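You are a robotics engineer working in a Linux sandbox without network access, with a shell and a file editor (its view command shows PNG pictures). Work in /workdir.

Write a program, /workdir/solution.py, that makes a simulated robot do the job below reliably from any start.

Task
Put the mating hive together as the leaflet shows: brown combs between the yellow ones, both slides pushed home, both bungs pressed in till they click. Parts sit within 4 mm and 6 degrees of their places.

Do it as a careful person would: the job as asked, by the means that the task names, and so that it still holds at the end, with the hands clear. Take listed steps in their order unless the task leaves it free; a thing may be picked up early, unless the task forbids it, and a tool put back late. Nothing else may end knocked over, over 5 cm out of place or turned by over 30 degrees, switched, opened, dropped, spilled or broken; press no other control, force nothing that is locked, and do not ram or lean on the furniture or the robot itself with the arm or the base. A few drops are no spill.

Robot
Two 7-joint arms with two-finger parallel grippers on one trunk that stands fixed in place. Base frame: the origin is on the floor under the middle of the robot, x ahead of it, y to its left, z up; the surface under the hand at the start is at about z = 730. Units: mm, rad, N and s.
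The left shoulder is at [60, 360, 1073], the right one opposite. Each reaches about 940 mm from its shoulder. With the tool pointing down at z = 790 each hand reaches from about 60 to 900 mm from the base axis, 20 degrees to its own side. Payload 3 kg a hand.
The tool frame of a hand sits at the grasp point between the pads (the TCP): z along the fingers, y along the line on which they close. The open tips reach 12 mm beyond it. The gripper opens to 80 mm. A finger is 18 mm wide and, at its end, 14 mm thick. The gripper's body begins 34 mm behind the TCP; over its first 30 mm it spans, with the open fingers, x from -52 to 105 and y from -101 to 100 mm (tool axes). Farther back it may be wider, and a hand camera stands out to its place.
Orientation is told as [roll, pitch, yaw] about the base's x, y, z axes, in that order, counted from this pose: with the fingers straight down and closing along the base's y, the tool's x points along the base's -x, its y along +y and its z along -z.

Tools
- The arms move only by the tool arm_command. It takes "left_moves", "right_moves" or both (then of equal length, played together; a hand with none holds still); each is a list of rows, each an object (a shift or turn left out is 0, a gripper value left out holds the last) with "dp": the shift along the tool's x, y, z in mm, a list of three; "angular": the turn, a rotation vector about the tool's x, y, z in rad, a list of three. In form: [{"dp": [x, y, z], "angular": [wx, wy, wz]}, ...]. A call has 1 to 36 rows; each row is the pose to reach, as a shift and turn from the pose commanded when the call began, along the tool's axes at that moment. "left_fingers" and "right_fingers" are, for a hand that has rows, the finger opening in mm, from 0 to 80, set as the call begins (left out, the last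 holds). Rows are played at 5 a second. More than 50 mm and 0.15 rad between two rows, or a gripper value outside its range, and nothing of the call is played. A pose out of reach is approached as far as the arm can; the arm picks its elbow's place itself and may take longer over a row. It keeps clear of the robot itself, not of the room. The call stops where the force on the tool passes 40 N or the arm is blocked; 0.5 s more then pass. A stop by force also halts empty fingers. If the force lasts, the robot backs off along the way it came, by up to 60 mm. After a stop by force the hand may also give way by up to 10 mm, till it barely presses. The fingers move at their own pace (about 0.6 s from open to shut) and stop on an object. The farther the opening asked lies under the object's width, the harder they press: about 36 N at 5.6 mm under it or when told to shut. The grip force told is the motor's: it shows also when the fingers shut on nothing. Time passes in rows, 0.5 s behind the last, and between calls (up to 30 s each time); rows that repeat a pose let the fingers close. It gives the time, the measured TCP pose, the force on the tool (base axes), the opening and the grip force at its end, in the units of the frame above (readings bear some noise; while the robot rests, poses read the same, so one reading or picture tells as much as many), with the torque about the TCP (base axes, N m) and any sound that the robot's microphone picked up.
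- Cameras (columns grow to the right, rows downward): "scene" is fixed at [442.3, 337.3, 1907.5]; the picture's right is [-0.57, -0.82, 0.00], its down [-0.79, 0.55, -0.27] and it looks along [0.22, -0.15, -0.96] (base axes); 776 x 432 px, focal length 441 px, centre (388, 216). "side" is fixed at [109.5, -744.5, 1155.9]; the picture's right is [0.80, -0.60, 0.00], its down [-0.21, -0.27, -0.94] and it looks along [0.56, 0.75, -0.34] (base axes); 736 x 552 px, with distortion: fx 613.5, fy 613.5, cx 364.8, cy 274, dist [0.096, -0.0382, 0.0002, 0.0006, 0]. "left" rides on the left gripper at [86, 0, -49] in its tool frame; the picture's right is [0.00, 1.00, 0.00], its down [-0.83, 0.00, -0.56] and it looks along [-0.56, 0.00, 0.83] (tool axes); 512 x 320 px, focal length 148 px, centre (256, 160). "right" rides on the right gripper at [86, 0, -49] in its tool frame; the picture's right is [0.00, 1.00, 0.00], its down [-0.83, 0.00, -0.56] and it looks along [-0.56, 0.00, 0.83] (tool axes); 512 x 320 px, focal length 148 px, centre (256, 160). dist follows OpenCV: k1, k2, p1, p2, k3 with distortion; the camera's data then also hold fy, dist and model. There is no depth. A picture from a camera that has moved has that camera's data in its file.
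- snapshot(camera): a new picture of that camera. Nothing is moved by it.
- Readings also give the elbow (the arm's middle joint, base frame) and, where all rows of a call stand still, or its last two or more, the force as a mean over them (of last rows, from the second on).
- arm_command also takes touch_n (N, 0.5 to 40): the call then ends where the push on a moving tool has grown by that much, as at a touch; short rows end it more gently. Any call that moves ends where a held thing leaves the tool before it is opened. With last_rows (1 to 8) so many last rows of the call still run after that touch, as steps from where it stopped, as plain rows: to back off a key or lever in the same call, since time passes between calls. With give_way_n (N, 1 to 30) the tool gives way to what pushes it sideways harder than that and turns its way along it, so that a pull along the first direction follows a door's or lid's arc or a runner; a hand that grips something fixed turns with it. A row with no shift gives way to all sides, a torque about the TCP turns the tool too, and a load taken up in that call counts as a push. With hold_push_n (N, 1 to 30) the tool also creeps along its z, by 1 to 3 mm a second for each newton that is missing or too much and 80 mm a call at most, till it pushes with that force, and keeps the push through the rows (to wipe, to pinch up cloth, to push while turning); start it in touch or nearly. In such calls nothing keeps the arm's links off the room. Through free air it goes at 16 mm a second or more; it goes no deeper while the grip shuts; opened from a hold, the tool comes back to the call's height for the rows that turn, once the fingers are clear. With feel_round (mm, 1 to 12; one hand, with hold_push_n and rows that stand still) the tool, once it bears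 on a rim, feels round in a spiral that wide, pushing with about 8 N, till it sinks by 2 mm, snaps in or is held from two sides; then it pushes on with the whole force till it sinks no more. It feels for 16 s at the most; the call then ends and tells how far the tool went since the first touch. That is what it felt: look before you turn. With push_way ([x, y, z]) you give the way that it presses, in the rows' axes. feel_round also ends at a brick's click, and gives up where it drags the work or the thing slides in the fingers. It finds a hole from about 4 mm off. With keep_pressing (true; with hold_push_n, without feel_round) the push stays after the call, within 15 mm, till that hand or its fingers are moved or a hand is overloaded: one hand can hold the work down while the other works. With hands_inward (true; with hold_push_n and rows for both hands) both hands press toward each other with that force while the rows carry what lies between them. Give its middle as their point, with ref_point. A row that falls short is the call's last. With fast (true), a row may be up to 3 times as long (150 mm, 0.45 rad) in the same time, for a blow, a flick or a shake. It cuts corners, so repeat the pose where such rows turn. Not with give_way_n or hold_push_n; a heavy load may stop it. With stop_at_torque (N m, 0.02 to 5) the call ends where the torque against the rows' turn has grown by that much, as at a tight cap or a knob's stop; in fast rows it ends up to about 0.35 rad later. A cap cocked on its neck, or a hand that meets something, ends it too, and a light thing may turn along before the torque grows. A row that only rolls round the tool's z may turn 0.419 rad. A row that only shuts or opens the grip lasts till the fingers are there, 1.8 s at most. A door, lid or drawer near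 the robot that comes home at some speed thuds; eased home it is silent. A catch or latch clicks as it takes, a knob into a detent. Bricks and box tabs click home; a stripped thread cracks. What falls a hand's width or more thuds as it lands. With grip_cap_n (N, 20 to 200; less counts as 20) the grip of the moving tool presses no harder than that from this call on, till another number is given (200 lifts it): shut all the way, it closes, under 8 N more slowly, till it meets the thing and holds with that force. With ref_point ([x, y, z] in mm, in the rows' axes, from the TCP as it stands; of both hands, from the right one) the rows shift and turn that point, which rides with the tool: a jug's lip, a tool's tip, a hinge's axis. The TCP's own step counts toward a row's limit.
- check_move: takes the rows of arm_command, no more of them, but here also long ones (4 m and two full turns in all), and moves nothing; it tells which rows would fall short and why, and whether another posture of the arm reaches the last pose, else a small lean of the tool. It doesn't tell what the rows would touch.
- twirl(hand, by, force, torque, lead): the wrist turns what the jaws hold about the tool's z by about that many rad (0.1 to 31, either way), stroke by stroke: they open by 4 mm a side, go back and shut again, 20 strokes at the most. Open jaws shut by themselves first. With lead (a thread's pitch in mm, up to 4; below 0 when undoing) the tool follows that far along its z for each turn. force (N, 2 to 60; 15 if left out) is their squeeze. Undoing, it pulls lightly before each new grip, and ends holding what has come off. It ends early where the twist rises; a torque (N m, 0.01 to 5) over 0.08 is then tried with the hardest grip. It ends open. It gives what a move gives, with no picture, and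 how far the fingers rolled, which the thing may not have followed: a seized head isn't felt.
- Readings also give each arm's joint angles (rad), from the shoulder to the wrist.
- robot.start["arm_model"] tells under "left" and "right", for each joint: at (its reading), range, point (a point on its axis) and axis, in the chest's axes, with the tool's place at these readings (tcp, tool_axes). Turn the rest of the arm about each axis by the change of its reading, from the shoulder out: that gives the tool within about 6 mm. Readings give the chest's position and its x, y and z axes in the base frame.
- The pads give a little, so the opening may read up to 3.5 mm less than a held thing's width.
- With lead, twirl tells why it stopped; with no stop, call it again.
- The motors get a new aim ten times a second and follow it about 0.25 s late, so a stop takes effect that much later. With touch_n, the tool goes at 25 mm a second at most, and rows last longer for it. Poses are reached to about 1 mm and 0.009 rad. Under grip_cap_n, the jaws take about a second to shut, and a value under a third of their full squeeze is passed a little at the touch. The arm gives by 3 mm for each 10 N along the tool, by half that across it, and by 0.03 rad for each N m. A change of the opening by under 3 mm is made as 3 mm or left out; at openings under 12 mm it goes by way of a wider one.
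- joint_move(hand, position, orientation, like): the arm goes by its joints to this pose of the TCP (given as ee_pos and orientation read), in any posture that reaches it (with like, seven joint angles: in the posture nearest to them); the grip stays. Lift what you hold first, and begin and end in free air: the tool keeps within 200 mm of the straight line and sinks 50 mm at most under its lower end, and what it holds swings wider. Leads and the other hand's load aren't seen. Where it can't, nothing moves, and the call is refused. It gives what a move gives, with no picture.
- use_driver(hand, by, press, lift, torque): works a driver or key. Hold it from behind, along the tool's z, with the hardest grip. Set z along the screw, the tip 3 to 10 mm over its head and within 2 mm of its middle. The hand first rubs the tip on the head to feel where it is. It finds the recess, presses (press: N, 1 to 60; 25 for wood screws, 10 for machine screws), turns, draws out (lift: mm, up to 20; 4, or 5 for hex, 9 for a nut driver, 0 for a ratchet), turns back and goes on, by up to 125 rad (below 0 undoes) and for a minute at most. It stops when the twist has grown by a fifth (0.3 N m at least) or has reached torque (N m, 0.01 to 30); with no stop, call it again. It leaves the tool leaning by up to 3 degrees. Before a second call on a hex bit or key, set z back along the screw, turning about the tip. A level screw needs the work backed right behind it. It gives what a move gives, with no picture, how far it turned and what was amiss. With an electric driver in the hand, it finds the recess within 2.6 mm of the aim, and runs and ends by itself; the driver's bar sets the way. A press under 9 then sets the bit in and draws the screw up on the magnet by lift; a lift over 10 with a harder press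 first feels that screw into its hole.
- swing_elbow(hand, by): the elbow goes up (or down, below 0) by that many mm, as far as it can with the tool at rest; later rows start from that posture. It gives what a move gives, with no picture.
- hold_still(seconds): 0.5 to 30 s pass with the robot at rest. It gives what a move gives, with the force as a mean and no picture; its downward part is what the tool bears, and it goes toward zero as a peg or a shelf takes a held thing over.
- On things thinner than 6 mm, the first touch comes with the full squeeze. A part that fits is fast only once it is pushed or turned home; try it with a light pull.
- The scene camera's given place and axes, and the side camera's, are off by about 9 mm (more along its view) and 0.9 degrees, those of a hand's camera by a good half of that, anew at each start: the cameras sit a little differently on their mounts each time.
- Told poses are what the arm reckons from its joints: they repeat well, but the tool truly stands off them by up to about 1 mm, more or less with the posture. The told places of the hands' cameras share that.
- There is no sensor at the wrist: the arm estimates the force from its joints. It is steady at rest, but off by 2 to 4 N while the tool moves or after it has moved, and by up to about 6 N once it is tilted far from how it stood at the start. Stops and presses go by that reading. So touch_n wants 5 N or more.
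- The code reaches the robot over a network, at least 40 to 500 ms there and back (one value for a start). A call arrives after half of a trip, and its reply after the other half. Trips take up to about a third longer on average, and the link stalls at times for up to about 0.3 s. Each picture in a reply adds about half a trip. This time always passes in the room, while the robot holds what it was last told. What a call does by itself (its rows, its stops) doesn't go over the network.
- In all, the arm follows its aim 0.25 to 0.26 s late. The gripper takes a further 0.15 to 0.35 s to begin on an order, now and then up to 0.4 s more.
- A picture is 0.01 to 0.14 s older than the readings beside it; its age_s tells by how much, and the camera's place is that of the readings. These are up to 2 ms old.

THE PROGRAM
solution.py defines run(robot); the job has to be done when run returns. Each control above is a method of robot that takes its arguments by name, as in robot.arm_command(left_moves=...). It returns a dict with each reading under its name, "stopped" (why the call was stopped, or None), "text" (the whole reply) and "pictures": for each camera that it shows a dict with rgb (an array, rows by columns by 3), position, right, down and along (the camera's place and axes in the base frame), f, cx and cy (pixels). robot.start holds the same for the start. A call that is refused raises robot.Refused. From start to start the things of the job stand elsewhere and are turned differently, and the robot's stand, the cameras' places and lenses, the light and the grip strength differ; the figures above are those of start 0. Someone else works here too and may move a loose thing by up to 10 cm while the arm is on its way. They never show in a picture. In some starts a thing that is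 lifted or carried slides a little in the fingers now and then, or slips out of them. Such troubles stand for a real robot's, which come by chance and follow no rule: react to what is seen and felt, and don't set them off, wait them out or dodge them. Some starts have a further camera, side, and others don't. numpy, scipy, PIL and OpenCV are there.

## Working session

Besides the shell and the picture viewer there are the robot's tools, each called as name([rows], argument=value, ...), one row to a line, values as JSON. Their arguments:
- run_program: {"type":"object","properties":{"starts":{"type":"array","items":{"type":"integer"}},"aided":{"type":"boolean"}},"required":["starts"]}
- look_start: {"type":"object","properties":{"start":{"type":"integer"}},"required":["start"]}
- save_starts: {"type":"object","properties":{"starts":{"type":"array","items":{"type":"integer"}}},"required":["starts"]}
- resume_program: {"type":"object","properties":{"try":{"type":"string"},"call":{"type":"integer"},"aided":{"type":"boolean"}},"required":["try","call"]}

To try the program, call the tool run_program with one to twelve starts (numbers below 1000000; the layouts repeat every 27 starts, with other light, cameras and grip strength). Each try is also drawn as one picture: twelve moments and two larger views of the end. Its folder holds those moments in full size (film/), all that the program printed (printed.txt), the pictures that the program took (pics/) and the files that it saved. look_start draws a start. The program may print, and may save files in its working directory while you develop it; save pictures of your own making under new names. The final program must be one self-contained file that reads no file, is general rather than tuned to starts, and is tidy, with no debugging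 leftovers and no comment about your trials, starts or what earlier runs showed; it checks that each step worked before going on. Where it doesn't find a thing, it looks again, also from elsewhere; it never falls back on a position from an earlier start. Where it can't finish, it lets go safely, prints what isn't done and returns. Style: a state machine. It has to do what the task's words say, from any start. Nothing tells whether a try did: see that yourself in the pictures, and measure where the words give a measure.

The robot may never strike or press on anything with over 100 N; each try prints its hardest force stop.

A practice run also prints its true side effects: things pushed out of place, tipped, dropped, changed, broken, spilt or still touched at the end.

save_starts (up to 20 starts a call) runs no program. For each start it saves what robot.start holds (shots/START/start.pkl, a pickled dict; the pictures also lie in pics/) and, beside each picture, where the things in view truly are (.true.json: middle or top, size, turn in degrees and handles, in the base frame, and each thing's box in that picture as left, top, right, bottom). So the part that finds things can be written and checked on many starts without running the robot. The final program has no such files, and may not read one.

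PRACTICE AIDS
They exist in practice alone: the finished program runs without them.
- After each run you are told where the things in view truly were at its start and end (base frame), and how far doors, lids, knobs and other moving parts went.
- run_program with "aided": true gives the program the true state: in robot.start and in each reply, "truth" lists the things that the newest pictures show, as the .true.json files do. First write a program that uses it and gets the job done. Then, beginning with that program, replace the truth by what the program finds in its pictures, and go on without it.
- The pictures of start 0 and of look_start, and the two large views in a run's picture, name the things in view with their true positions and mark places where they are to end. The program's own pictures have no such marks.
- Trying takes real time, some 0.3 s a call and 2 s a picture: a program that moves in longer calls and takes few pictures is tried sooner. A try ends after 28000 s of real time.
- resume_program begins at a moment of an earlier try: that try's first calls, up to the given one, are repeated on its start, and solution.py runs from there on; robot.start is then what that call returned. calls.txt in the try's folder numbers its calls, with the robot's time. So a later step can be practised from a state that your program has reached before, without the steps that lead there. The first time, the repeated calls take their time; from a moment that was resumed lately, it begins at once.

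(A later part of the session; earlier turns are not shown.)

```bash
cd /workdir && sed -n 350,690p src/f_plan.py
```

```text
        rests = itertools.islice(self.rests(places, beginnings), 60 if beginnings else 0)
        for place in itertools.chain.from_iterable(map(self.arrivals, rests)):
            for _, hand, grip in self.puts(place, beginnings)[:6]:
                if self.can_put(hand, grip, place):
                    return Transfer(self.thing, hand, grip, place)
        return None

    def push(self, place):
        """The easiest way to push the thing home in that place, or None."""
        seat = place.host.pose @ shift(*place.pose[:3, 3])
        start = shift(*(max(place.miss(self.thing.pose)[0], 0) + 9) * place.host.pose[:3, :3] @ place.outward) @ seat
        rated = [(cost + effort(hand, seat @ poke, above(start @ poke, 45)), hand, poke)
                 for hand in HANDS for poke, cost in POKES[self.thing.kind]]
        for cost, hand, poke in sorted(rated, key=lambda option: option[0]):
            if (cost < np.inf and shaft_clear(hand, start @ poke, 0, self.others + [self.thing])
                    and hand_clear(hand, seat @ poke, 0, self.others)):
                return Push(self.thing, hand, inverse(place.host.pose) @ seat @ poke)
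        return None

    def find(self, places):
        """The next move that brings the thing toward one of these places, or None."""
        if self.thing.kind == "roof":
            return self.direct(places) or self.relay(places) or Slider(self.thing, self.things).draw_in(places)
        return self.direct(places) or self.relay(places) or self.recover(self.pose, self.stages(places))

    def stages(self, places):
        """For a fallen thing, lists of places: from those of each, one grip takes it to those of the one before."""
        stages = [places]
        if self.thing.kind in RESCUES:
            rescuer = Planner(self.thing, self.things, True)
            stages.append([place for rest in itertools.islice(self.rests(places), 36) for place in rescuer.arrivals(rest)])
            while self.thing.kind == "grid" and len(stages) < 4:
                stages.append(list(rescuer.rests(stages[-1])))
        return stages

    def recover(self, pose, stages):
        """A transfer by one of the further grips from that pose to as early a stage as can be, or None."""
        if len(stages) < 2 or not stages[1]:
            return None
        rescuer = Planner(self.thing, self.things, True, pose)
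        if self.thing.kind == "grid":
            return next(filter(None, map(rescuer.direct, stages)), None)
        return rescuer.direct(stages[1]) or rescuer.relay(stages[1])

    def slide(self, places):
        return Slider(self.thing, self.things).fetch(places)

    def make_room(self, places, attempt):
        """A transfer that takes a loose neighbour out of the way, if that attempt then succeeds, or None."""
        things, middle = self.things, self.thing.middle
        for other in sorted(self.others, key=lambda other: np.linalg.norm(other.middle - middle))[:5]:
            built_in = other.host and other.host.kind in ("body", "crown")
            if other.kind in PARTS and not built_in:
                mover = Planner(other, things)
                move = mover.direct([place for group in mover.spots() for place in group[::2]
                                     if np.linalg.norm(place.at()[:3, 3] - middle) > 130 + other.shape.radius][:120])
                if move and attempt(Planner(self.thing, without(things, other) + mover.copies(move.place.at())), places):
                    return move
        return None


class Lanes:
    """The ways on which an outline can be slid among other things, over a grid of stands: x, y and yaw."""

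    def __init__(self, here, outline, others, *axes):
        grid = np.stack(np.meshgrid(*axes, indexing="ij"), -1)
        self.here, self.nodes, self.room = here, grid.reshape(-1, 3), self._room(grid, outline, others)
        toll = 1 + (np.maximum(24 - self.room, 0) / 6) ** 3 + np.maximum(self.nodes[:, 0] - 890, 0) / 15
        index, links = np.arange(len(self.nodes)).reshape(grid.shape[:3]), []
        for step in list(itertools.product((-1, 0, 1), repeat=3))[:13]:
            a, b = index.ravel(), np.roll(index, step, (0, 1, 2)).ravel()
            near = (abs(self.nodes[a, :2] - self.nodes[b, :2]) <= 10.1).all(1) & (abs(step[2]) < len(axes[2]))
            links.append(np.c_[a, b, np.linalg.norm(step) * (toll[a] + toll[b]) / 2][near])
        a, b, length = np.vstack(links).T
        start = np.argmin(np.hypot(*(self.nodes[:, :2] - here[:2]).T) + abs(wrap(self.nodes[:, 2] - here[2])))
        graph = csr_matrix((length, (a.astype(int), b.astype(int))), shape=(len(toll), len(toll)))
        self.cost, self.previous = dijkstra(graph, False, start, return_predecessors=True)

    @staticmethod
    def _room(grid, outline, others):
        """For each stand, the distance between the outline and the nearest other thing."""
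        def cells(points):
            return np.clip((points[..., :2] - (400, -800)) / 2, 0, 799).round().astype(np.int32)

        free = np.ones((800, 800), np.uint8)
        for thing in others:
            cv2.fillConvexPoly(free, cv2.convexHull(cells(apply(thing.pose, thing.shape.corners))), 0)
        distance = 2 * (cv2.distanceTransform(free, cv2.DIST_L2, 5) - cv2.distanceTransform(1 - free, cv2.DIST_L2, 5))
        room = np.zeros(grid.shape[:3])
        for k, yaw in enumerate(grid[0, 0, :, 2]):
            where = cells(grid[:, :, k, None, :2] + apply(turn("z", yaw), outline)[:, :2])
            room[:, :, k] = distance[where[..., 1], where[..., 0]].min(-1)
        return room.ravel()

    def trail(self, node):
        """The nodes from the start to that one."""
        nodes = [node]
        while self.previous[nodes[-1]] >= 0:
            nodes.append(self.previous[nodes[-1]])
        return nodes[::-1]

    def path(self, node):
        stands = np.vstack([self.here, self.nodes[self.trail(node)[1:] or [node]]])
        stands[:, 2] = np.unwrap(stands[:, 2], period=360)
        for _ in range(3):
            stands[1:-1] = (stands[:-2] + stands[1:-1] + stands[2:]) / 3
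        return [on_table(*stand) for stand in stands]


def towed(thing, point, way):
    """The poses through which a thing slides when that point of it is moved along the way; a heavy one swings round."""
    poses, count = [thing.pose], int(np.linalg.norm(way) / 18) + 1
    for k in range(count):
        pivot = point + way * k / count
        arm = (pivot - apply(poses[-1], thing.shape.middle)) * [1, 1, 0] * (thing.kind == "roof")
        angle = np.cross(arm, way / count)[2] / (arm @ arm + 0.6 * thing.shape.radius ** 2)
        poses.append(shift(*way / count) @ about(pivot, turn("z", np.degrees(angle))) @ poses[-1])
    return poses


class Slider(Planner):
    """Finds ways to press on a thing that can't be gripped where it lies, and to slide it to where it can."""

    def top(self, offset):
        """The point on top of the thing, over that offset from its middle."""
        sky = apply(self.pose, self.thing.shape.middle + offset) + 300 * UP
        return sky - self.thing.shape.cast(apply(inverse(self.pose), sky), -self.pose[2:3, :3])[0][0] * UP

    def is_free(self, poses, margin):
        """Whether the thing keeps that margin on the way, or gets no nearer to those that it is close to."""
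        for other in self.others:
            gaps = [gap(self.thing.shape, pose, other.shape, other.pose, margin) for pose in poses]
            if min(gaps) < gaps[0] - 1.5:
                return False
        return True

    def press(self, point, way):
        """The easiest way to go that way with shut fingertips on that point, or None."""
        presses = [pinch(*point + 10 * UP, yaw, tilt) for yaw in range(0, 360, 15) for tilt in (0, 12, -12, 24, -24, 36, -36, 45)]
        rated = [(effort(hand, press, shift(z=HOVER) @ press, shift(*way) @ press) + 1 + press[2, 2], hand, press)
                 for hand in HANDS for press in presses]
        for cost, hand, press in sorted(rated, key=lambda option: option[0])[:90]:
            tools = (shift(*way * share - 10 * UP) @ press for share in np.linspace(0, 1, int(np.linalg.norm(way) / 18) + 2))
            if (cost < 1.5 and shaft_clear(hand, press, 0, self.others + self.members)
                    and all(hand_clear(hand, tool, 0, self.others) for tool in tools)):
                return Pull(self.thing, hand, point, press, way)
        return None

    def draw_in(self, places):
        """A slide along its ridge that brings the roof within reach of a grip, else as near as it can, or None."""
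        ways = [(length / 20 + abs(along) / 60, self.top([along, 0, 0]), apply(turn("z", heading), [length, 0, 0]))
                for along in (0, -70, 70, -120, 120) for heading in range(105, 256, 25) for length in range(20, 161, 20)]
        nearest, best = self.thing.middle[0] - 25, None
        for _, point, way in sorted(ways, key=lambda way: way[0]) if any(self.endings(places)) and not self.thing.host else ():
            *_, end = poses = towed(self.thing, point, way)
            pull = shape_clear(self.thing.shape, end, self.others, 12) and self.is_free(poses, 12) and self.press(point, way)
            if pull and all(Planner(self.thing, self.things, pose=shift(x=x) @ end).direct(places) for x in (0, 15)):
                return pull
            if pull and end[0, 3] < nearest:
                nearest, best = end[0, 3], pull
        return best

    def fetch(self, places):
        """The first leg of a slide that brings a fallen part to where it can be set up again, or None."""
        thing, stages = self.thing, self.stages(places)
        point = self.top([0, 0, 41 * (thing.kind in FRAMES)])  # A frame is pressed on its top bar.
        if thing.host or thing.kind == "bung" or not (stages[1:] and stages[1] and TABLE < point[2] < TABLE + 75):
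            return None
        here, flat = thing.middle * [1, 1, 0], laid_flat(thing, self.pose)
        lanes = Lanes(here, apply(flat, thing.shape.edge_points) - here, self.others,
                      self.edge + 24 + np.arange(0, 400, 10), np.arange(-600, 601, 10), [0])
        row, column = (lanes.nodes[:, :2] - lanes.nodes[0, :2]).round().T
        spaced = (row % 30 == 0) & (column % 30 == 0) & (lanes.room > 10) & (np.linalg.norm(lanes.nodes - here, axis=1) > 15)
        goals = [node for node in np.argsort(lanes.cost) if spaced[node]
                 and (np.minimum(np.maximum.accumulate(rooms := lanes.room[lanes.trail(node)]), 3) < rooms + 2).all()]
        inland = [node for node in goals if row[node] > 30 and thing.kind != "grid"]
        for goal in inland[:8] + [node for node in goals if row[node] == 0][:10] + inland[8:80:4]:
            if all(self.recover(shift(*lanes.nodes[goal] - here + (x, 0, 0)) @ flat, stages) for x in (0, 4)):
                ways = [pose[:3, 3] * [1, 1, 0] - here for pose in lanes.path(goal)[:1:-1]]
                legs = (self.press(point, way) for way in ways[::2] if self.is_free(towed(thing, point, way), 4))
                if pull := next(filter(None, legs), None):
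                    return pull
        return None


def route(hand, start, end, opening, things, load=None):
    """A path up from start, across and down to end that is clear, for a load (in the tool's frame) too."""
    def free(tool):
        sagged = load and shift(z=-SAG) @ tool @ load.pose
        return ((load is None or shape_clear(load.shape, sagged, things, 8) and bench_clear(load.shape, sagged, 5))
                and Posture(hand, tool).stretch < FULL_STRETCH + 2 and hand_clear(hand, tool, opening, things, 8))

    level = max(start[2, 3], end[2, 3])
    for rise in range(0, 260, 20):
        ends = [within_reach(hand, shift(z=level + rise - pose[2, 3]) @ pose) for pose in (start, end)]
        line = [ends[0]] + sweep(hand, *ends)
        for bulge in (0, 45, 90)[:1 + 2 * (len(line) > 6)]:
            path = [shift(x=-bulge * np.sin(np.pi * k / (len(line) - 1))) @ tool for k, tool in enumerate(line)]
            if all(free(path[k]) for k in np.argsort(np.arange(len(path)) * 0.618 % 1)):
                return path + [end]
    return None


def awkwardness(x, y, yaw, step):
    """How badly the body stands for that step.  The slides need room in front of it, the rest wants it near."""
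    depth = x - (815 if step.kind in ("floor", "gate") else 730)
    return (depth / 45) ** 2 + ((y + 15) / 60) ** 2 + (wrap(yaw + 90) / 20) ** 2


class Stands(Lanes):
    """Where on the bench the body can be slid to, and by which way."""

    def __init__(self, body, things):
        self.body, self.planner = body, Planner(body, things)
        outline = np.vstack([apply(member.pose, member.shape.edge_points[::3]) for member in self.planner.copies(np.eye(4))])
        outline = outline[(outline[:, 2] < 20) & ((abs(outline[:, :2]) > (135, 68)).any(1))]
        super().__init__(np.r_[body.pose[:2, 3], yaw_of(body.pose)], outline, self.planner.others,
                         np.arange(700, 1001, 10), np.arange(-260, 201, 10), np.arange(-180, 180, 5))
        self.allowed = (self.room > 9) & (self.cost > 0) & (abs(self.nodes[:, 2] + 90) <= 20)

    def carries(self, part):
        """Whether a part has fallen onto the body."""
        return part not in self.planner.members and (abs(apply(inverse(self.body.pose), part.middle)[:2]) < (136, 69)).all()

    def suits(self, node, step, part, direct):
        """Whether the step can be done with the body there, or a little off that stand."""
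        for slack in ((3, 0, 0), (-3, 3, 0), (-3, -3, 0)):
            copies = self.planner.copies(on_table(*self.nodes[node] + slack))
            things = self.planner.others + copies
            if any(copy.kind == "floor" and not Planner(copy, things).push(leaflet()[0].places(copies[0])[0]) for copy in copies):
                return False
            mover, places = Planner(part, things), step.places(next(copy for copy in copies if copy.kind == step.host))
            if part not in self.planner.members and not (mover.direct(places) if direct else mover.find(places)):
                return False
        return True

    def better(self, step, part, gain=-np.inf):
        """The first drag toward a stand that suits the step and is by that gain less awkward, or None."""
        rating = awkwardness(*self.nodes.T, step)
        goals = np.flatnonzero(self.allowed & (rating < awkwardness(*self.here, step) - gain) & (not self.carries(part)))
        goals = goals[np.argsort((rating + self.cost / 40 + np.maximum(20 - self.room, 0) / 10)[goals])]
        goal = next(itertools.chain((node for node in goals[:900] if self.suits(node, step, part, True)),
                                    (node for node in goals[:900:23] if self.suits(node, step, part, False))), None)
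        return None if goal is None else self._drag(self.path(goal))

    def aside(self, step, part):
        """The first drag toward a stand that leaves a fallen part more room and still serves the step, or None."""
        distance, present = (np.hypot(*(stands[..., :2] - part.middle[:2]).T) for stands in (self.nodes, self.here))
        goals = np.flatnonzero(self.allowed & (distance > present + 40) & (present < 300) & (not self.carries(part)))
        for goal in goals[np.argsort((self.cost / 8 - distance)[goals])][:1500:15]:
            copies = self.planner.copies(on_table(*self.nodes[goal]))
            places = step.places(next(copy for copy in copies if copy.kind == step.host))
            if any(Planner(part, self.planner.others + copies).endings(places[:4])) and (drag := self._drag(self.path(goal))):
                return drag
        return None

    def _drag(self, path):
        """The grip that takes the body farthest along the path."""
        planner, rated = self.planner, []
        for _, hand, grip in planner.takes(path[0]):
            strains = list(itertools.takewhile(lambda strain: strain < 1.3, (effort(hand, pose @ grip.pose) for pose in path)))
            if len(strains) > 1:
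                count = len(strains)
                rated.append((grip.cost + max(strains) - count - 3 * (count == len(path)), count, hand, grip))
        for _, count, hand, grip in sorted(rated, key=lambda option: option[0]):
            if (planner.can_take(hand, grip, path[0]) and planner.can_take(hand, grip, path[count - 1])
                    and all(hand_clear(hand, pose @ grip.pose, grip.width, planner.others, 5) for pose in path[:count:2])):
                return Transfer(self.body, hand, grip, Place(None, path[count - 1]), path[1:count])
        return None


# ---------------------------------------------------------------- the leaflet

class Step:
    """One part's place in the hive, and how far the work on it has come."""

    def __init__(self, name, kind, seat, way, *catches, host="body", outward=UP):
        self.name, self.kind, self.seat, self.way, self.catches = name, kind, seat, way, catches
        self.host, self.outward = host, outward
        self.thing, self.done, self.clicked = None, False, False
        self.plans = self.pushes = self.setbacks = 0

    def places(self, host):
        turns = {"floor": (0,), "gate": (0,), "bung": range(0, 360, 30)}.get(self.kind, (0, 180))
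        return [Place(host, self.seat @ turn("z", angle), self.way, self.catches, self.outward) for angle in turns]

    def place(self):
        """The place that the step's part is nearest to."""
        return min(self.places(self.thing.host), key=lambda place: apart(place.at(), self.thing.pose)[1])

    def misses(self):
        """How far the part is out of its place, to the side of it, and turned from it."""
        if not (self.thing and self.thing.host and self.thing.host.kind == self.host):
            return np.inf, np.inf, np.inf
        place, pose = self.place(), self.thing.pose
        out, aside = place.miss(pose)
        return out, np.linalg.norm(aside), lean_of(pose) if self.kind == "bung" else apart(place.at(), pose)[1]

    def claim(self, thing, host):
        """Takes a dropped part as this step's if it has fallen into the step's place."""
        misses = [(np.linalg.norm(place.miss(thing.pose)[1]), abs(place.miss(thing.pose)[0]), apart(place.at(), thing.pose)[1])
                  for place in self.places(host)]
        if thing.kind == self.kind and any(aside < 5 and out < 9 and angle < 16 for aside, out, angle in misses):
            self.thing, thing.host, thing.rests = thing, host, False
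            self.done = self.seated()

    def entered(self):
        """Whether the part only wants a push."""
        out, aside, angle = self.misses()
        return self.kind in POKES and out < self.catches[-1][0] + 3 and aside < 5 and angle < 12

    def accept(self):
        """Notes the step as done.  All but the crown board is held in place more exactly than it can be measured."""
        self.done = True
        if self.kind != "crown":
            self.thing.pose = self.place().at()

    def seated(self, slack=0.0):
        """Whether the part is in its place; a bung must have clicked, or be right down after the hardest pushes."""
        out, aside, angle = self.misses()
        if self.kind == "bung":
            return (self.clicked or self.pushes > 2 and out < 1.2) and max(abs(out), aside) < 5
        return (-4 < out - slack < (1.8 if self.kind == "floor" else 3.0) and angle < 5.5
                and aside - slack < {"crown": 2.2, "grid": 5.0}.get(self.kind, 3.3))


def leaflet():
    return ([Step("floor slide", "floor", shift(0, -69, 8.7), [(0, -134, 25), 134, 70, 14], (128, 119), outward=(0, -1, 0)),
             Step("entrance slide", "gate", shift(-139, 0, 16.5), [(-10, 0, 66), 62, 0], (53, 47)),
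             Step("queen grid", "grid", shift(GROOVE, 0, 17), [120, 0], (94, 87)),
             Step("feeder", "feeder", shift(95.5, 0, 17), [120, 0], (108, 90))]
            + [Step(f"brown comb {k}", "comb", shift(NOTCHES[k], 0, 29), [108, 0], (14, 2)) for k in (2, 1, 3)]
            + [Step("yellow frame by the grid", "foundation", shift(NOTCHES[4], 0, 29), [108, 7.5], (14, 8)),
               Step("yellow frame by the entrance", "foundation", shift(NOTCHES[0], 0, 29), [108, 11.5], (14, 12)),
               Step("crown board", "crown", shift(0, 0, 125), [20, 0], (3, 2))]
            + [Step(f"bung {k + 1}", "bung", shift(x, 0, 0), [22, 0], (7, 5), host="crown") for k, x in enumerate(HOLES)]
            + [Step("roof", "roof", shift(0, 0, 111.5), [52, 0], (22, 17), (14, 9))])
```

```bash
cd /workdir && cat src/g_bench.py src/d_hunt.py
```

```text
# ----------------------------------------------------------------- the bench

# How a part may have slid or swung between the pads, in the tool's frame.
SLIPS = [shift(x, 0, z) @ turn("y", angle) for x in range(-10, 11, 5) for z in range(-2, 17, 6) for angle in range(-16, 17, 8)]


class Lost(Exception):
    """A thing isn't where it was thought to be."""

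    def __init__(self, thing):
        super().__init__(f"the {thing.kind} isn't where it was")
        self.thing = thing


def jolts(pose):
    """Shifts by which a thing at that pose may have been knocked aside."""
    ways = [apply(turn("z", yaw_of(pose) + angle), [1, 0, 0]) for angle in (0, 90, 180, 270)]
    return [shift(*way * distance) for way in ways for distance in (8, 16)]


def in_fingers(thing):
    """The prior for a held thing: it can slide and turn only in the plane of the pads."""
    return stiffness(thing.pose, (3, 0.8, 3), (1, 3, 0.8))


def untouched(thing):
    """The prior for a thing that has hardly moved, so that a poor view can't undo a good one."""
    return stiffness(thing.pose, (0.4, 0.4, 0.05), (0.03, 0.03, 0.2))


def gripped(pose, grip):
    """The pose in the tool's frame that a thing at that pose takes when the jaws shut on it."""
    slack = untwist(pose @ grip.pose) * [1, 0, 1, 0, 1, 0]
    return twist(slack) @ inverse(grip.pose)


class Bench:
    """What is known of the things on the bench."""

    def __init__(self):
        self.things = []

    def all(self, kind):
        return [thing for thing in self.things if thing.kind == kind]

    @property
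    def standing(self):
        return [thing for thing in self.things if not thing.hand]

    @property
    def held(self):
        return next((thing for thing in self.things if thing.hand and not thing.host), None)

    def relocate(self, thing, pose):
        """Puts a thing at that pose; what it carries goes along."""
        moved = pose @ inverse(thing.pose)
        for member in family(thing, self.things):
            member.pose = moved @ member.pose

    def hand_over(self, thing, pose, hand=None, host=None):
        """Notes that a thing, with what it carries, is now at that pose in a hand, or on a host or the bench."""
        self.relocate(thing, pose)
        thing.host, thing.rests = host, False
        for member in family(thing, self.things):
            member.hand = hand

    def _fit(self, thing, views, spans, starts, prior, favour=0.0):
        """Takes the best of the fits from these starting poses; the first one is favoured by that much."""
        results = []
        for start in starts:
            self.relocate(thing, start)
            fit({thing: prior(thing)}, views, self.things, spans)
            results.append((thing.match + thing.weakest + favour * (not results), thing.match, thing.weakest, thing.pose))
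            thing.pose = start
        _, thing.match, thing.weakest, pose = max(results, key=lambda result: result[0])
        self.relocate(thing, pose)

    def measure(self, thing, views, spans=(6, 3, 2), guesses=(), favour=0.0):
        """Corrects the pose of a standing thing from these views; raises Lost if they don't show it."""
        before = thing.pose
        if thing.rests and lean_of(before) < 5:
            before = on_table(*before[:2, 3], yaw_of(before))
        self._fit(thing, views, spans, [before, *guesses], loose, favour)
        if thing.weakest < 0.5 and (not thing.host or thing.kind == "crown"):
            starts = [thing.pose] + [jolt @ thing.pose for jolt in jolts(thing.pose)]
            self._fit(thing, views, spans, starts, loose, 0.12 * bool(thing.host))
        plausible = thing.match > 0.45 and (thing.seen > 200 or max(apart(before, thing.pose)) < 2.5)
        least = (0.27 if thing.host else 0.33 if plausible else 0.39) - 0.07 * thing.false_alarms
        if thing.weakest < least or thing.match < 0.25 < thing.seen / 40:
            self.relocate(thing, before)
            raise Lost(thing)
        moved = np.linalg.norm(thing.middle - apply(before, thing.shape.middle))
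        far_off = thing.grain > 3.2 and not thing.host
        if thing.seen < 15 or far_off and moved < 3 * thing.grain:
            self.relocate(thing, before)  # Too little of it shows, or too far off, to tell this from the camera's own error.
        elif thing.rests:
            self._has_stayed(thing, views, before, untouched, 0.22 if far_off else 0.1)

    def _has_stayed(self, thing, views, before, prior, margin):
        """Gives up a new fit for one close to the pose before, unless the new one is by that margin better."""
        pose, match, weakest = thing.pose, thing.match, thing.weakest
        self._fit(thing, views, (2,), [before], prior)
        if (match - thing.match) / 2 + weakest - thing.weakest < margin:
            return True
        self.relocate(thing, pose)
        thing.match, thing.weakest = match, weakest
        return False

    def measure_held(self, thing, views, margin):
        """Corrects the pose of a thing between the fingers, if another one fits by that margin better."""
        before = thing.pose
        self._fit(thing, views, (5, 3, 2), [before], in_fingers)
        if thing.match < 0.6 or thing.weakest < 0.42:
            first, score = thing.pose, thing.match + thing.weakest
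            self._fit(thing, views, (4, 2), [slip @ before for slip in SLIPS], in_fingers)
            if thing.match + thing.weakest < score + 0.1:
                self._fit(thing, views, (2,), [first], in_fingers)
        if margin and self._has_stayed(thing, views, before, lambda _: stiffness(before, 0.5, 0.5), margin):
            self.relocate(thing, before)

    def locate(self, thing, views, spans=(6, 3, 2), place=None):
        """Measures a thing after what it stands on, trying it also all along the last of its way into that place."""
        if thing.host:
            self.locate(thing.host, views, spans)
        guesses = [place.at(place.outward * out) for out in (0, 5, 10, 15)] if place else []
        if place and thing.kind in FRAMES:  # One that is in line with its notches has dropped into them.
            thing.pose, guesses[0] = guesses[0], thing.pose
        if thing.kind == "gate" and not (thing.host or thing.rests):  # From afar, its tab may have been overlooked.
            flipped = (thing.pose @ about([0, 0, 37], turn(axis, 180)) for axis in "xyz")
            guesses = [pose for pose in flipped if apply(pose, thing.shape.corners)[:, 2].min() > TABLE - 5]
        # A small part's height shows poorly from above, so it takes a clearly better fit to overrule the expected one.
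        favour = 0.25 * bool(place and thing.kind not in ("floor", "crown"))
        self.measure(thing, views, (3, 2) if thing.host else spans, guesses, favour)

    @staticmethod
    def _upright(thing, finder, radius, places):
        """The best candidate for a lost thing: in one of these places, or standing within that radius of where it was."""
        likely = [Thing(thing.kind, thing.pose, thing.rests, thing.host)] + [
            Thing(thing.kind, place.at(), not place.host and stands_on_bench(place.pose), place.host) for place in places]
        found = finder.best(likely, (5, 3, 2))
        if found and found.weakest > 0.5:
            return found
        return max(found, finder.find(thing.kind, np.r_[thing.middle[:2], radius]), key=credit)

    def _adopt(self, thing, found):
        flips = FLIPS if thing.kind in ("rack", "block", "crown") else FLIPS[:1]
        thing.false_alarms = thing.false_alarms + 1 if np.linalg.norm(found.middle - thing.middle) < 4 else 0
        self.relocate(thing, min((found.pose @ flip for flip in flips), key=lambda pose: apart(pose, thing.pose)[1]))
        thing.rests, thing.host, thing.match, thing.weakest = found.rests, found.host, found.match, found.weakest

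    def find_again(self, thing, views, radius, least, places=()):
        """Searches these views for a thing that may have been moved; gives whether it is found."""
        found = self._upright(thing, Finder(views, without(self.standing, *family(thing, self.things))), radius, places)
        if found and found.weakest >= least:
            self._adopt(thing, found)
        return bool(found and found.weakest >= least)

    def find_fallen(self, thing, views, radius, places):
        """Puts a part that may have fallen over where it most likely lies; gives whether that is certain."""
        finder = Finder(views, without(self.standing, *family(thing, self.things)))
        upright = self._upright(thing, finder, radius, places)
        seeds = [place.at() for place in places] + ([upright.pose] if upright else [])
        found = Hunt(thing.kind, views, finder.known).find(thing.pose, radius, seeds)
        certain = found.match + found.weakest > 1.12 and found.paint > (0.3 if thing.kind == "bung" else 0.6)
        sideways = thing.kind == "grid" and certain and lean_of(found.pose) > 45
        if upright and upright.match + upright.weakest > found.match + found.weakest - 0.1 and not sideways:
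            if np.linalg.norm(upright.middle - found.middle) < 15 or not certain and upright.host and thing.kind != "bung":
                found, certain = upright, certain or upright.weakest > 0.5
        self._adopt(thing, found)
        return certain


class Hunt:
    """Searches for a fallen thing, however it lies, by the colours and edges that the known things don't explain."""

    def __init__(self, kind, views, known):
        self.kind, self.shape, self.views, self.known = kind, SHAPES[kind], views, known
        self.random = np.random.default_rng(0)
        self.skin = self.random.permutation(len(self.shape.skin))[:70]
        self.rims = self.random.permutation(np.flatnonzero(np.prod(self.shape.edge_sides, 1).sum(1) < 0.85))[:70]
        grids = [np.stack(np.meshgrid(*(np.arange(0, n, 2.0) for n in view.size)), -1) for view in views]
        casts = [[layer.reshape(grid.shape[:2]) for layer in view.cast(known, grid.reshape(-1, 2))[:2]]
                 for view, grid in zip(views, grids)]
        self.reaches, colours = zip(*casts)
        self.stains = self._stains(colours)
        self.lines = [self._lines(view, *cast) for view, cast in zip(views, casts)]

    def _stains(self, colours):
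        """How much likelier each pixel's colour is on the fallen thing than on what should be there."""
        pitch = np.array([0.1, 0.025, 0.05]) * (2 if self.kind in ("gate", "grid", "roof") else 1)
        cells = [(colour, *np.clip(cv2.blur(view.logs, (3, 3))[::2, ::2] / pitch + 16.5, 0, 31).astype(int).transpose(2, 0, 1))
                 for view, colour in zip(self.views, colours)]
        tally = np.zeros((len(COLOURS), 32, 32, 32))
        for cell in cells:
            np.add.at(tally, cell, 1)
        usual = gaussian_filter(tally, (0, 1, 1, 1)) / (tally.sum((1, 2, 3), keepdims=True) + 1)
        grid, own = (np.moveaxis(np.indices((32, 32, 32)), 0, -1) - 16) * pitch, 0
        for k, (name, (mean, spread)) in enumerate(PAINTS.items()):
            misses = ((grid - mean) / spread) ** 2
            usual[k] *= np.exp(-misses[..., 1:].sum(-1) / 4)
            own = own + (name in LOOKS[self.kind]) * np.exp(-misses.sum(-1) / 2) * (pitch / spread).prod() / 16
        evidence = (own - usual - 1e-6) / (own + usual + 1e-5)
        evidence[ROBOT] = 0
        return [evidence[cell] for cell in cells]

    def _lines(self, view, reach, colour):
        """The edges that aren't those of known things: complex numbers whose angle is twice the edge's."""
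        slopes = [cv2.Sobel(view.logs * np.float32([1, 2.5, 1.5]), -1, dx, 1 - dx) / 8 for dx in (1, 0)]
        lines = -((slopes[0] + 1j * slopes[1]) ** 2).sum(2)
        lines /= abs(lines) + 0.03 ** 2
        lines = gaussian_filter(lines, 1.3)[::2, ::2]
        known = sum(cv2.morphologyEx(np.float32(layer), cv2.MORPH_GRADIENT, np.ones((3, 3)))
                    for layer in (colour, np.log(reach) * 8))
        if self.kind == "bung":  # It has no long straight edges.
            lines *= 1.5 * np.clip(1.05 - abs(gaussian_filter(lines, 4)) / (gaussian_filter(abs(lines), 4) + 1e-3), 0, 0.67)
        return lines * np.where(known > 0.9, 0.2, 1) * (colour != ROBOT)

    def _shown(self, points):
        """For each view: the points' pixels, their cells in its maps, the ways to it, and how much each counts."""
        for view, reach in zip(self.views, self.reaches):
            pixels, inside = view.project(points)
            cells = tuple(np.moveaxis((pixels[..., ::-1] * inside[..., None] / 2 + 0.5).astype(int), -1, 0))
            way = view.pose[:3, 3] - points
            distance = np.sqrt(np.einsum("...i,...i", way, way))
            visible = inside & (distance < reach[cells] + 3)
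            yield pixels, cells, way / distance[..., None], visible * 250 / np.maximum(distance, 250)

    def _score(self, middles, turns, edges=1.0):
        shape, axes = self.shape, turns.as_matrix().transpose(0, 2, 1)
        skin, normals = (shape.skin[self.skin] - shape.middle) @ axes + middles[:, None], shape.skin_normals[self.skin] @ axes
        score = -np.maximum(TABLE - skin[..., 2].min(1), 0) / 40
        for stains, (_, cells, ways, weight) in zip(self.stains, self._shown(skin)):
            facing = np.maximum(np.einsum("...i,...i", ways, normals), 0)
            score += (stains[cells] * weight * facing).mean(1) * (0.3 if self.kind == "bung" else 1)
        if edges:
            rims = (shape.edge_points[self.rims] - shape.middle) @ axes + middles[:, None]
            ahead = rims + shape.edge_ways[self.rims] @ axes
            sides = [shape.edge_sides[self.rims, k] @ axes for k in (0, 1)]
            for view, lines, (pixels, cells, ways, weight) in zip(self.views, self.lines, self._shown(rims)):
                along = (view.project(ahead)[0] - pixels) @ [1, -1j]
                facing = np.maximum(*(np.einsum("...i,...i", ways, side) for side in sides)) > 0
                score += edges * (((lines[cells] * along ** 2).real / (abs(along) ** 2 + 0.01) - 0.08) * weight * facing).mean(1)
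        return score

    def poses(self, last, radius, likely, count=1600):
        """The poses round the last known one that explain the most, by a random search that narrows down."""
        shape, random = self.shape, self.random
        points = np.r_[last[:2, 3], TABLE + 80] + random.uniform(-1, 1, (200000, 3)) * (radius, radius, 80)
        points = points[points[:, 0] > MAP_X[0] + 30]
        maps = [gaussian_filter(abs(lines), 2) * 3 + stains * 0.3 if self.kind == "bung" else stains
                for lines, stains in zip(self.lines, self.stains)]
        promise = sum(layer[cells] * weight for layer, (_, cells, _, weight) in zip(maps, self._shown(points)))
        middles = random.permutation(points[np.argsort(-promise)[:int(count * shape.radius / 10)]])[:count]
        scatter = np.geomspace(0.1, 10, count)[:, None]
        quats = Rotation.from_matrix(last[:3, :3]).as_quat() + random.normal(size=(count, 4)) * scatter
        for k, pose in enumerate(likely):
            middles[k::12] = apply(pose, shape.middle) + random.normal(size=middles[k::12].shape) * 12
            quats[k::12] = Rotation.from_matrix(pose[:3, :3]).as_quat() + random.normal(size=quats[k::12].shape) * 0.08
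        turns = Rotation.from_quat(quats)
        for stage, spread in enumerate((1.0, 0.6, 0.35, 0.2, 0.1)):
            edges = stage / 2 + (self.kind == "bung")
            scores = self._score(middles, turns, edges)
            for _ in range(12 + 14 * stage):
                steps = random.normal(size=(len(scores), 6)) * spread * random.random((len(scores), 1))
                trial = middles + steps[:, :3] * shape.radius / 3, Rotation.from_rotvec(steps[:, 3:] / 2) * turns
                tried = self._score(*trial, edges)
                better = (tried > scores)[:, None]
                middles, scores = np.where(better, trial[0], middles), np.maximum(scores, tried)
                turns = Rotation.from_quat(np.where(better, trial[1].as_quat(), turns.as_quat()))
            keep, quats = [], turns.as_quat()
            for k in np.argsort(-scores):  # The best ones go on, but only a few at each spot and none twice.
                near = np.linalg.norm(middles[keep] - middles[k], axis=1) < shape.radius / 2
                if near.sum() < len(scores) / 8 and not (near & (abs(quats[keep] @ quats[k]) > 0.99)).any():
                    keep.append(k)
            keep = keep[:len(scores) // 2]
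            middles, turns = middles[keep], turns[keep]
        return [frame(middle, axes) @ shift(*-shape.middle) for middle, axes in zip(middles, turns.as_matrix())]

    def _merit(self, pose):
        return self._score(apply(pose, [self.shape.middle]), Rotation.from_matrix(pose[None, :3, :3]))[0]

    def rated(self, pose):
        """A candidate that is fitted from that pose, after how well its edges and paints hold, less what it overlaps."""
        thing = Thing(self.kind, pose)
        fit({thing: stiffness(pose, 8, 10)}, nearest_views(self.views, thing, 5), self.known + [thing], (7, 4, 2))
        thing.paint = self._merit(thing.pose)
        overlap = -min(gap(self.shape, thing.pose, other.shape, other.pose, 0) for other in self.known)
        newness = max(thing.paint + 0.2, 0.01) ** (1.0 if self.kind == "bung" else 0.3)
        return (thing.match + thing.weakest) * newness * thing.seen ** 0.15 * 0.95 ** max(overlap - 3, 0), thing

    def _pattern(self, pose):
        """How much more like its rim a queen grid at that pose shows on its top band and cross bar than on its slots."""
        y, z = np.mgrid[-49:50:1.75, 3:102:1.75].reshape(2, -1)
        rim, solid, total = np.maximum(abs(y), abs(z - 52)) > 46, (z > 86) | (abs(z - 47) < 3), 0.0
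        for view, (pixels, _, ways, weight) in zip(self.views, self._shown(apply(pose, np.c_[0 * y, y, z]))):
            colours, weight = read(view.logs, pixels[None])[0] * (0.4, 1, 1), weight * (ways @ pose[:3, 0]) ** 2
            if (weight[rim] > 0).any():
                unlike = np.minimum(np.linalg.norm(colours - np.median(colours[rim & (weight > 0)], 0), axis=1), 0.4)
                total += (np.average(unlike, weights=weight * ~rim + 1e-9) - unlike) @ (weight * (solid & ~rim))
        return total

    def _openness(self, pose):
        """How much more uneven than a plain wall the open top of a feeder at that pose looks."""
        points, total = np.stack(np.meshgrid(np.arange(-12, 13, 4), np.arange(-44, 45, 2), [98.4]), -1)[:, :, 0], 0.0
        for view, (pixels, _, ways, weight) in zip(self.views, self._shown(apply(pose, points))):
            profile, weight = read(view.logs, pixels)[..., 0].mean(1), (weight * (ways @ pose[:3, 2] - 0.12)).min()
            unevenness = np.std(profile - gaussian_filter(profile, 4))
            total += max(weight, 0) * np.log(unevenness / 0.015 + 1e-3)
        return total

    def find(self, last, radius, likely=()):
        """The best candidate within that radius of the last known pose."""
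        pool = [self.rated(pose) for pose in self.poses(last, radius, likely)[:40]]
        for count in (4, 2, 1):
            pool.sort(key=lambda entry: -entry[0])
            for _, thing in pool[:count]:
                turned = [thing.pose @ about(self.shape.middle, frame([0, 0, 0], axes))
                          for axes in Rotation.create_group("O").as_matrix()]
                jolted = [thing.pose @ about(self.shape.middle, twist(step))
                          for step in self.random.normal(size=(4, 6)) * (4, 4, 4, 0.1, 0.1, 0.1)]
                pool += map(self.rated, sorted(turned, key=self._merit)[-8:] + jolted)
        thing = max(pool, key=lambda entry: entry[0])[1]
        if self.kind in ("grid", "feeder"):  # Their outlines are all but square.
            turned = [thing.pose @ about(self.shape.middle, turn("x", angle)) for angle in (0, 90, 180, 270)]
            thing = self.rated(max(turned, key=self._pattern if self.kind == "grid" else self._openness))[1]
        elif self.kind == "bung":  # It is round, so its x axis can be taken to point downward.
            thing.pose = min((thing.pose @ turn("z", angle) for angle in range(0, 360, 2)), key=lambda pose: pose[2, 0])
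        thing.rests = stands_on_bench(thing.pose)
        return thing
```

```bash
cd /workdir && sed -n 1,250p src/h_job.py
```

```text
# ---------------------------------------------------------- the state machine

# Poses of the left hand (x, y, z, yaw, tilt), mirrored for the right one: two rounds of the bench, and out of the way.
TOURS = ([(600, 300, 1080, 0, -15), (690, 170, 1060, -35, -5), (790, 300, 1050, 0, 3), (700, 400, 1050, -90, -15),
          (690, 500, 1060, 30, -8)],
         [(640, 110, 1040, 0, -12), (770, 130, 1050, -40, 12), (700, 280, 1040, 40, -10), (780, 430, 1050, 10, 5),
          (620, 450, 1040, -30, -18)])
PARKING = (490, 400, 1060, -50, 15)
PATIENCE = 8  # Setbacks in one step.
MOST_MOVES = 20  # Plans for one step.
TIME_LIMIT = 2400
NUDGES = np.array([(0, 0), (0, 0), (1, 0), (-1, 0), (0, 1), (0, -1), (1, 1), (-1, 1), (-1, -1), (1, -1),
                   (2, 0), (-2, 0), (0, 2), (0, -2)])
PLAY = {"floor": 2.0, "feeder": 1.7, "roof": 1.9}


def vantage(hand, x, y, z, yaw, tilt):
    return tool_pose(x, y * SIDE[hand], z, yaw * SIDE[hand], tilt)


class State(Enum):
    SURVEY = auto()
    CHOOSE = auto()
    PLAN = auto()
    APPROACH = auto()
    GRIP = auto()
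    DRAG = auto()
    PULL = auto()
    CARRY = auto()
    INSERT = auto()
    RELEASE = auto()
    PUSH = auto()
    CHECK = auto()
    REVIEW = auto()
    RECOVER = auto()
    SEARCH = auto()
    FINISH = auto()
    END = auto()


class Job:
    """Each state is a method of the same name that gives the next state."""

    def __init__(self, robot):
        self.arms, self.bench, self.steps = Arms(robot), Bench(), leaflet()
        self.step, self.move, self.origin, self.lost, self.likely = self.steps[0], None, None, None, []
        self.reviews, self.tours = ["roof", None], 0

    def run(self, state=State.SURVEY):
        while state is not State.END:
            try:
                state = getattr(self, state.name.lower())()
            except (Trouble, Lost, self.arms.robot.Refused) as setback:
                print(f"{self.step.name}: {setback}")
                self.step.setbacks += 1
                self.lost = getattr(setback, "thing", None)
                hopeless = self.step.setbacks > PATIENCE + 3 * bool(self.bench.held)
                state = State.END if state is State.FINISH else State.FINISH if hopeless else State.RECOVER

    # Helpers

    def go(self, hand, end, opening, **options):
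        """Takes a hand, with what it holds, to a pose by a clear route."""
        arms = self.arms
        load = self.bench.held if self.bench.held and self.bench.held.hand == hand else None
        if max(apart(arms.tool(hand), end)) < 1.5 and (load or abs(arms.opening(hand) - opening) < 3):
            return
        path = route(hand, arms.tool(hand), end, max(opening, arms.opening(hand)), self.bench.standing, load)
        if path is None:
            raise Trouble("no clear route")
        arms.travel(hand, *path, fingers=None if load else opening, **options)

    def park(self, hand):
        self.go(hand, vantage(hand, *PARKING), 80)
        if self.arms.wound_up(hand):
            self.arms.unwind(hand)
        self.arms.raise_elbow(hand)

    def unwind(self, hand):
        """Has a wound-up arm change its posture, high up and as much nearer to its shoulder as that takes."""
        arms = self.arms
        high = shift(z=max(TABLE + 300 - arms.tool(hand)[2, 3], 1)) @ arms.tool(hand)
        inward = (vantage(hand, *PARKING) - high)[:3, 3] * [1, 1, 0]
        for share in (0, 0.3, 0.6):
            arms.move(hand, shift(*inward * share) @ high, pace=15)
            if arms.tool(hand)[2, 3] < TABLE + 200 or arms.unwind(hand):
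                break

    def reach(self, hand, end, opening):
        """Takes an empty hand to its next work, with the other one out of the way."""
        self.park(OTHER[hand])
        self.go(hand, end, opening)
        if self.arms.wound_up(hand):
            self.unwind(hand)
            self.go(hand, end, opening)
        self.arms.raise_elbow(hand)

    def rise(self, hand, height=HOVER, spare=0):
        tool = self.arms.tool(hand)
        self.arms.travel(hand, *(within_reach(hand, above(tool, z), 2 + spare * z / height) for z in (2, 25, height)), pace=15)

    def look(self):
        return [self.arms.snapshot(hand) for hand in HANDS]

    def tour(self):
        """Views of the whole bench from the free hands, from other places than the last time."""
        views, held = [], self.bench.held
        hands = without(HANDS, held and held.hand)
        for hand in hands:
            self.park(hand)
        if held:
            self.withdraw()
            self.go(held.hand, shift(z=40) @ vantage(held.hand, *PARKING), 0, pace=25, spin=5)
        for hand in hands:
            for spot in TOURS[self.tours % 2]:
                self.go(hand, vantage(hand, *spot), 80)
                views.append(self.arms.snapshot(hand))
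            self.park(hand)
        self.tours += 1
        return views

    def circle(self, spot, height, slant=1 / 3):
        """Views of one spot from all round it, from that height over it or as low as there is room."""
        hand, views = "left" if spot[1] > 0 else "right", []
        for twist_angle in (70, -10, -90, -170):
            turned = Posture(hand, tool_pose(max(spot[0], 560), *spot[1:])).twisted(twist_angle)
            ends = (within_reach(hand, turned @ shift(slant * z, 0, -z)) for z in range(int(height), 400, 15))
            for end in itertools.islice((end for end in ends if hand_clear(hand, end, 80, self.bench.standing, 20)), 1):
                self.reach(hand, end, 80)
            views.append(self.arms.snapshot(hand))
        return views

    def hunt(self, thing, views, radius):
        """Searches these views for a part that may have fallen over, and looks from close by if they leave a doubt."""
        bench, last = self.bench, thing.pose
        certain = bench.find_fallen(thing, views, radius, self.likely)
        toppled_feeder = thing.kind == "feeder" and lean_of(thing.pose) > 20  # Its opening shows only from the side.
        if certain and thing.kind != "bung" and not toppled_feeder:
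            return True
        views = self.circle(thing.middle, 30 + 1.2 * thing.shape.radius, 0.7 if toppled_feeder else 1 / 3)
        if bench.find_fallen(thing, views, 50, self.likely):
            return True
        bench.hand_over(thing, last)
        return False

    def holding(self, offset):
        """The tool pose that has the held thing at that offset from its place."""
        return self.move.place.at(offset) @ inverse(self.move.thing.pose)

    def watch(self, margin=0.22):
        """Measures the thing in hand and its host in the same pictures; gives how far out of its place it is."""
        thing, hand, _, place, _ = self.move
        views = self.look()
        self.bench.measure_held(thing, views, margin)
        if place.host:
            self.bench.measure(place.host, views, (5, 3, 2))
        return place.miss(self.arms.tool(hand) @ thing.pose)[0]

    def align(self, offset):
        for _ in range(3):
            self.arms.travel(self.move.hand, self.holding(offset), pace=5, touch_n=9)
            self.watch()
            if max(apart(self.arms.aims[self.move.hand], self.holding(offset))) < 0.8:
                break

    def thread(self, first, last, aside):
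        """Takes the thing in hand past a catch, trying a little to each side if it snags."""
        thing, hand, _, place, _ = self.move
        level = thing.kind == "floor"  # Its thin edge is stroked down over the slot till it finds it.
        across = np.array([UP, 0 * UP]) if level else turn("z", 25 * self.step.setbacks)[:2, :3]
        stroke = 2.5 * UP * level
        marks = ((first + 4, 1), (0.8 * first + 0.2 * last, 1), (0.2 * first + 0.8 * last, -1), (last, 0))
        for nudge in NUDGES[:4 if level else None] @ across * PLAY.get(thing.kind, 1.4):
            offsets = [place.outward * out + stroke * share + aside + nudge for out, share in marks]
            self.align(offsets[0])
            touched = self.arms.move(hand, *map(self.holding, offsets), pace=1.5, touch_n=8)
            if touched:
                self.check_grip()
                self.arms.travel(hand, shift(*place.host.pose[:3, :3] @ place.outward * 3) @ self.arms.tool(hand), pace=2)
            if self.watch(0.1 if touched else 0.22) < last + (5 if level else 2.5) and not touched:
                return
        raise Trouble("it doesn't go in")

    def check_grip(self):
        if self.arms.opening(self.move.hand) < self.move.grip.width / 2:
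            raise Trouble("the fingers are empty")

    def withdraw(self):
        """Eases the thing in hand out of where it is."""
        thing, hand = self.move[:2]
        tool, way = self.arms.tool(hand), 22 * UP
        if thing.kind == "floor":
            slot = self.steps[0].places(self.bench.all("body")[0])[0]
            out, aside = slot.miss(tool @ thing.pose)
            if -5 < out < 134 and np.linalg.norm(aside) < 7:
                way = slot.host.pose[:3, :3] @ slot.outward * (136 - out)
        self.arms.travel(hand, shift(*way) @ tool, pace=5)

    def let_go(self, thing, opening, host=None):
        hand = thing.hand
        self.bench.hand_over(thing, self.arms.tool(hand) @ thing.pose, host=host)
        self.arms.fingers(hand, opening)

    def next_step(self):
        return next((step for step in self.steps if not step.done), None)

    # States

    def survey(self):
        wanted, views = Counter(step.kind for step in self.steps) + Counter(["body"]), []
        for _ in range(3):
            views += self.tour()
            self.bench.things = identify(views[-20:])
            missing = wanted - Counter(thing.kind for thing in self.bench.things)
            if not missing and all(thing.is_sure for thing in self.bench.things if thing.kind not in FRAMES):
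                break
        if missing:
            print("Not found:", ", ".join(missing))
        Planner.edge = Finder(views, self.bench.things).edge()
        return State.FINISH if missing else State.CHOOSE

    def choose(self):
        step = self.next_step()
        if self.reviews and self.reviews[0] == (step and step.kind):
            return State.REVIEW
        self.step = step or self.step
        return State.PLAN if step else State.FINISH

    def plan(self):
        step, things = self.step, self.bench.things
        step.plans += 1
        if step.setbacks > PATIENCE or step.plans > MOST_MOVES or self.arms.reply["clock"] > TIME_LIMIT:
            return State.FINISH
        parts = [step.thing] if step.thing else without(self.bench.all(step.kind), *(other.thing for other in self.steps))
        body, places = self.bench.all("body")[0], step.places(self.bench.all(step.host)[0])
        planners = [Planner(part, things) for part in sorted(parts, key=lambda part: (bool(part.host), part.rests))]
        ideas = [lambda: step.entered() and step.pushes < 3 and planners[0].push(step.place()),
                 lambda: step.kind == "grid" and parts[0].host and Stands(body, things).better(step, parts[0], 1.5),
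                 *(partial(planner.direct if planner.thing.host else planner.find, places) for planner in planners),
                 lambda: step.entered() and planners[0].push(step.place()),
                 lambda: planners[0].thing.host and planners[0].find(places),
                 lambda: (step.entered() or not step.thing) and Stands(body, things).better(step, planners[0].thing),
                 lambda: planners[0].make_room(places, Planner.find),
                 lambda: planners[0].slide(places),
                 lambda: planners[0].make_room(places, Planner.slide),
                 lambda: not planners[0].thing.host and Stands(body, things).aside(step, planners[0].thing)]
        self.move = next(filter(None, (idea() for idea in ideas)), None)
        if self.move is None and max(step.misses()) < 7:
```

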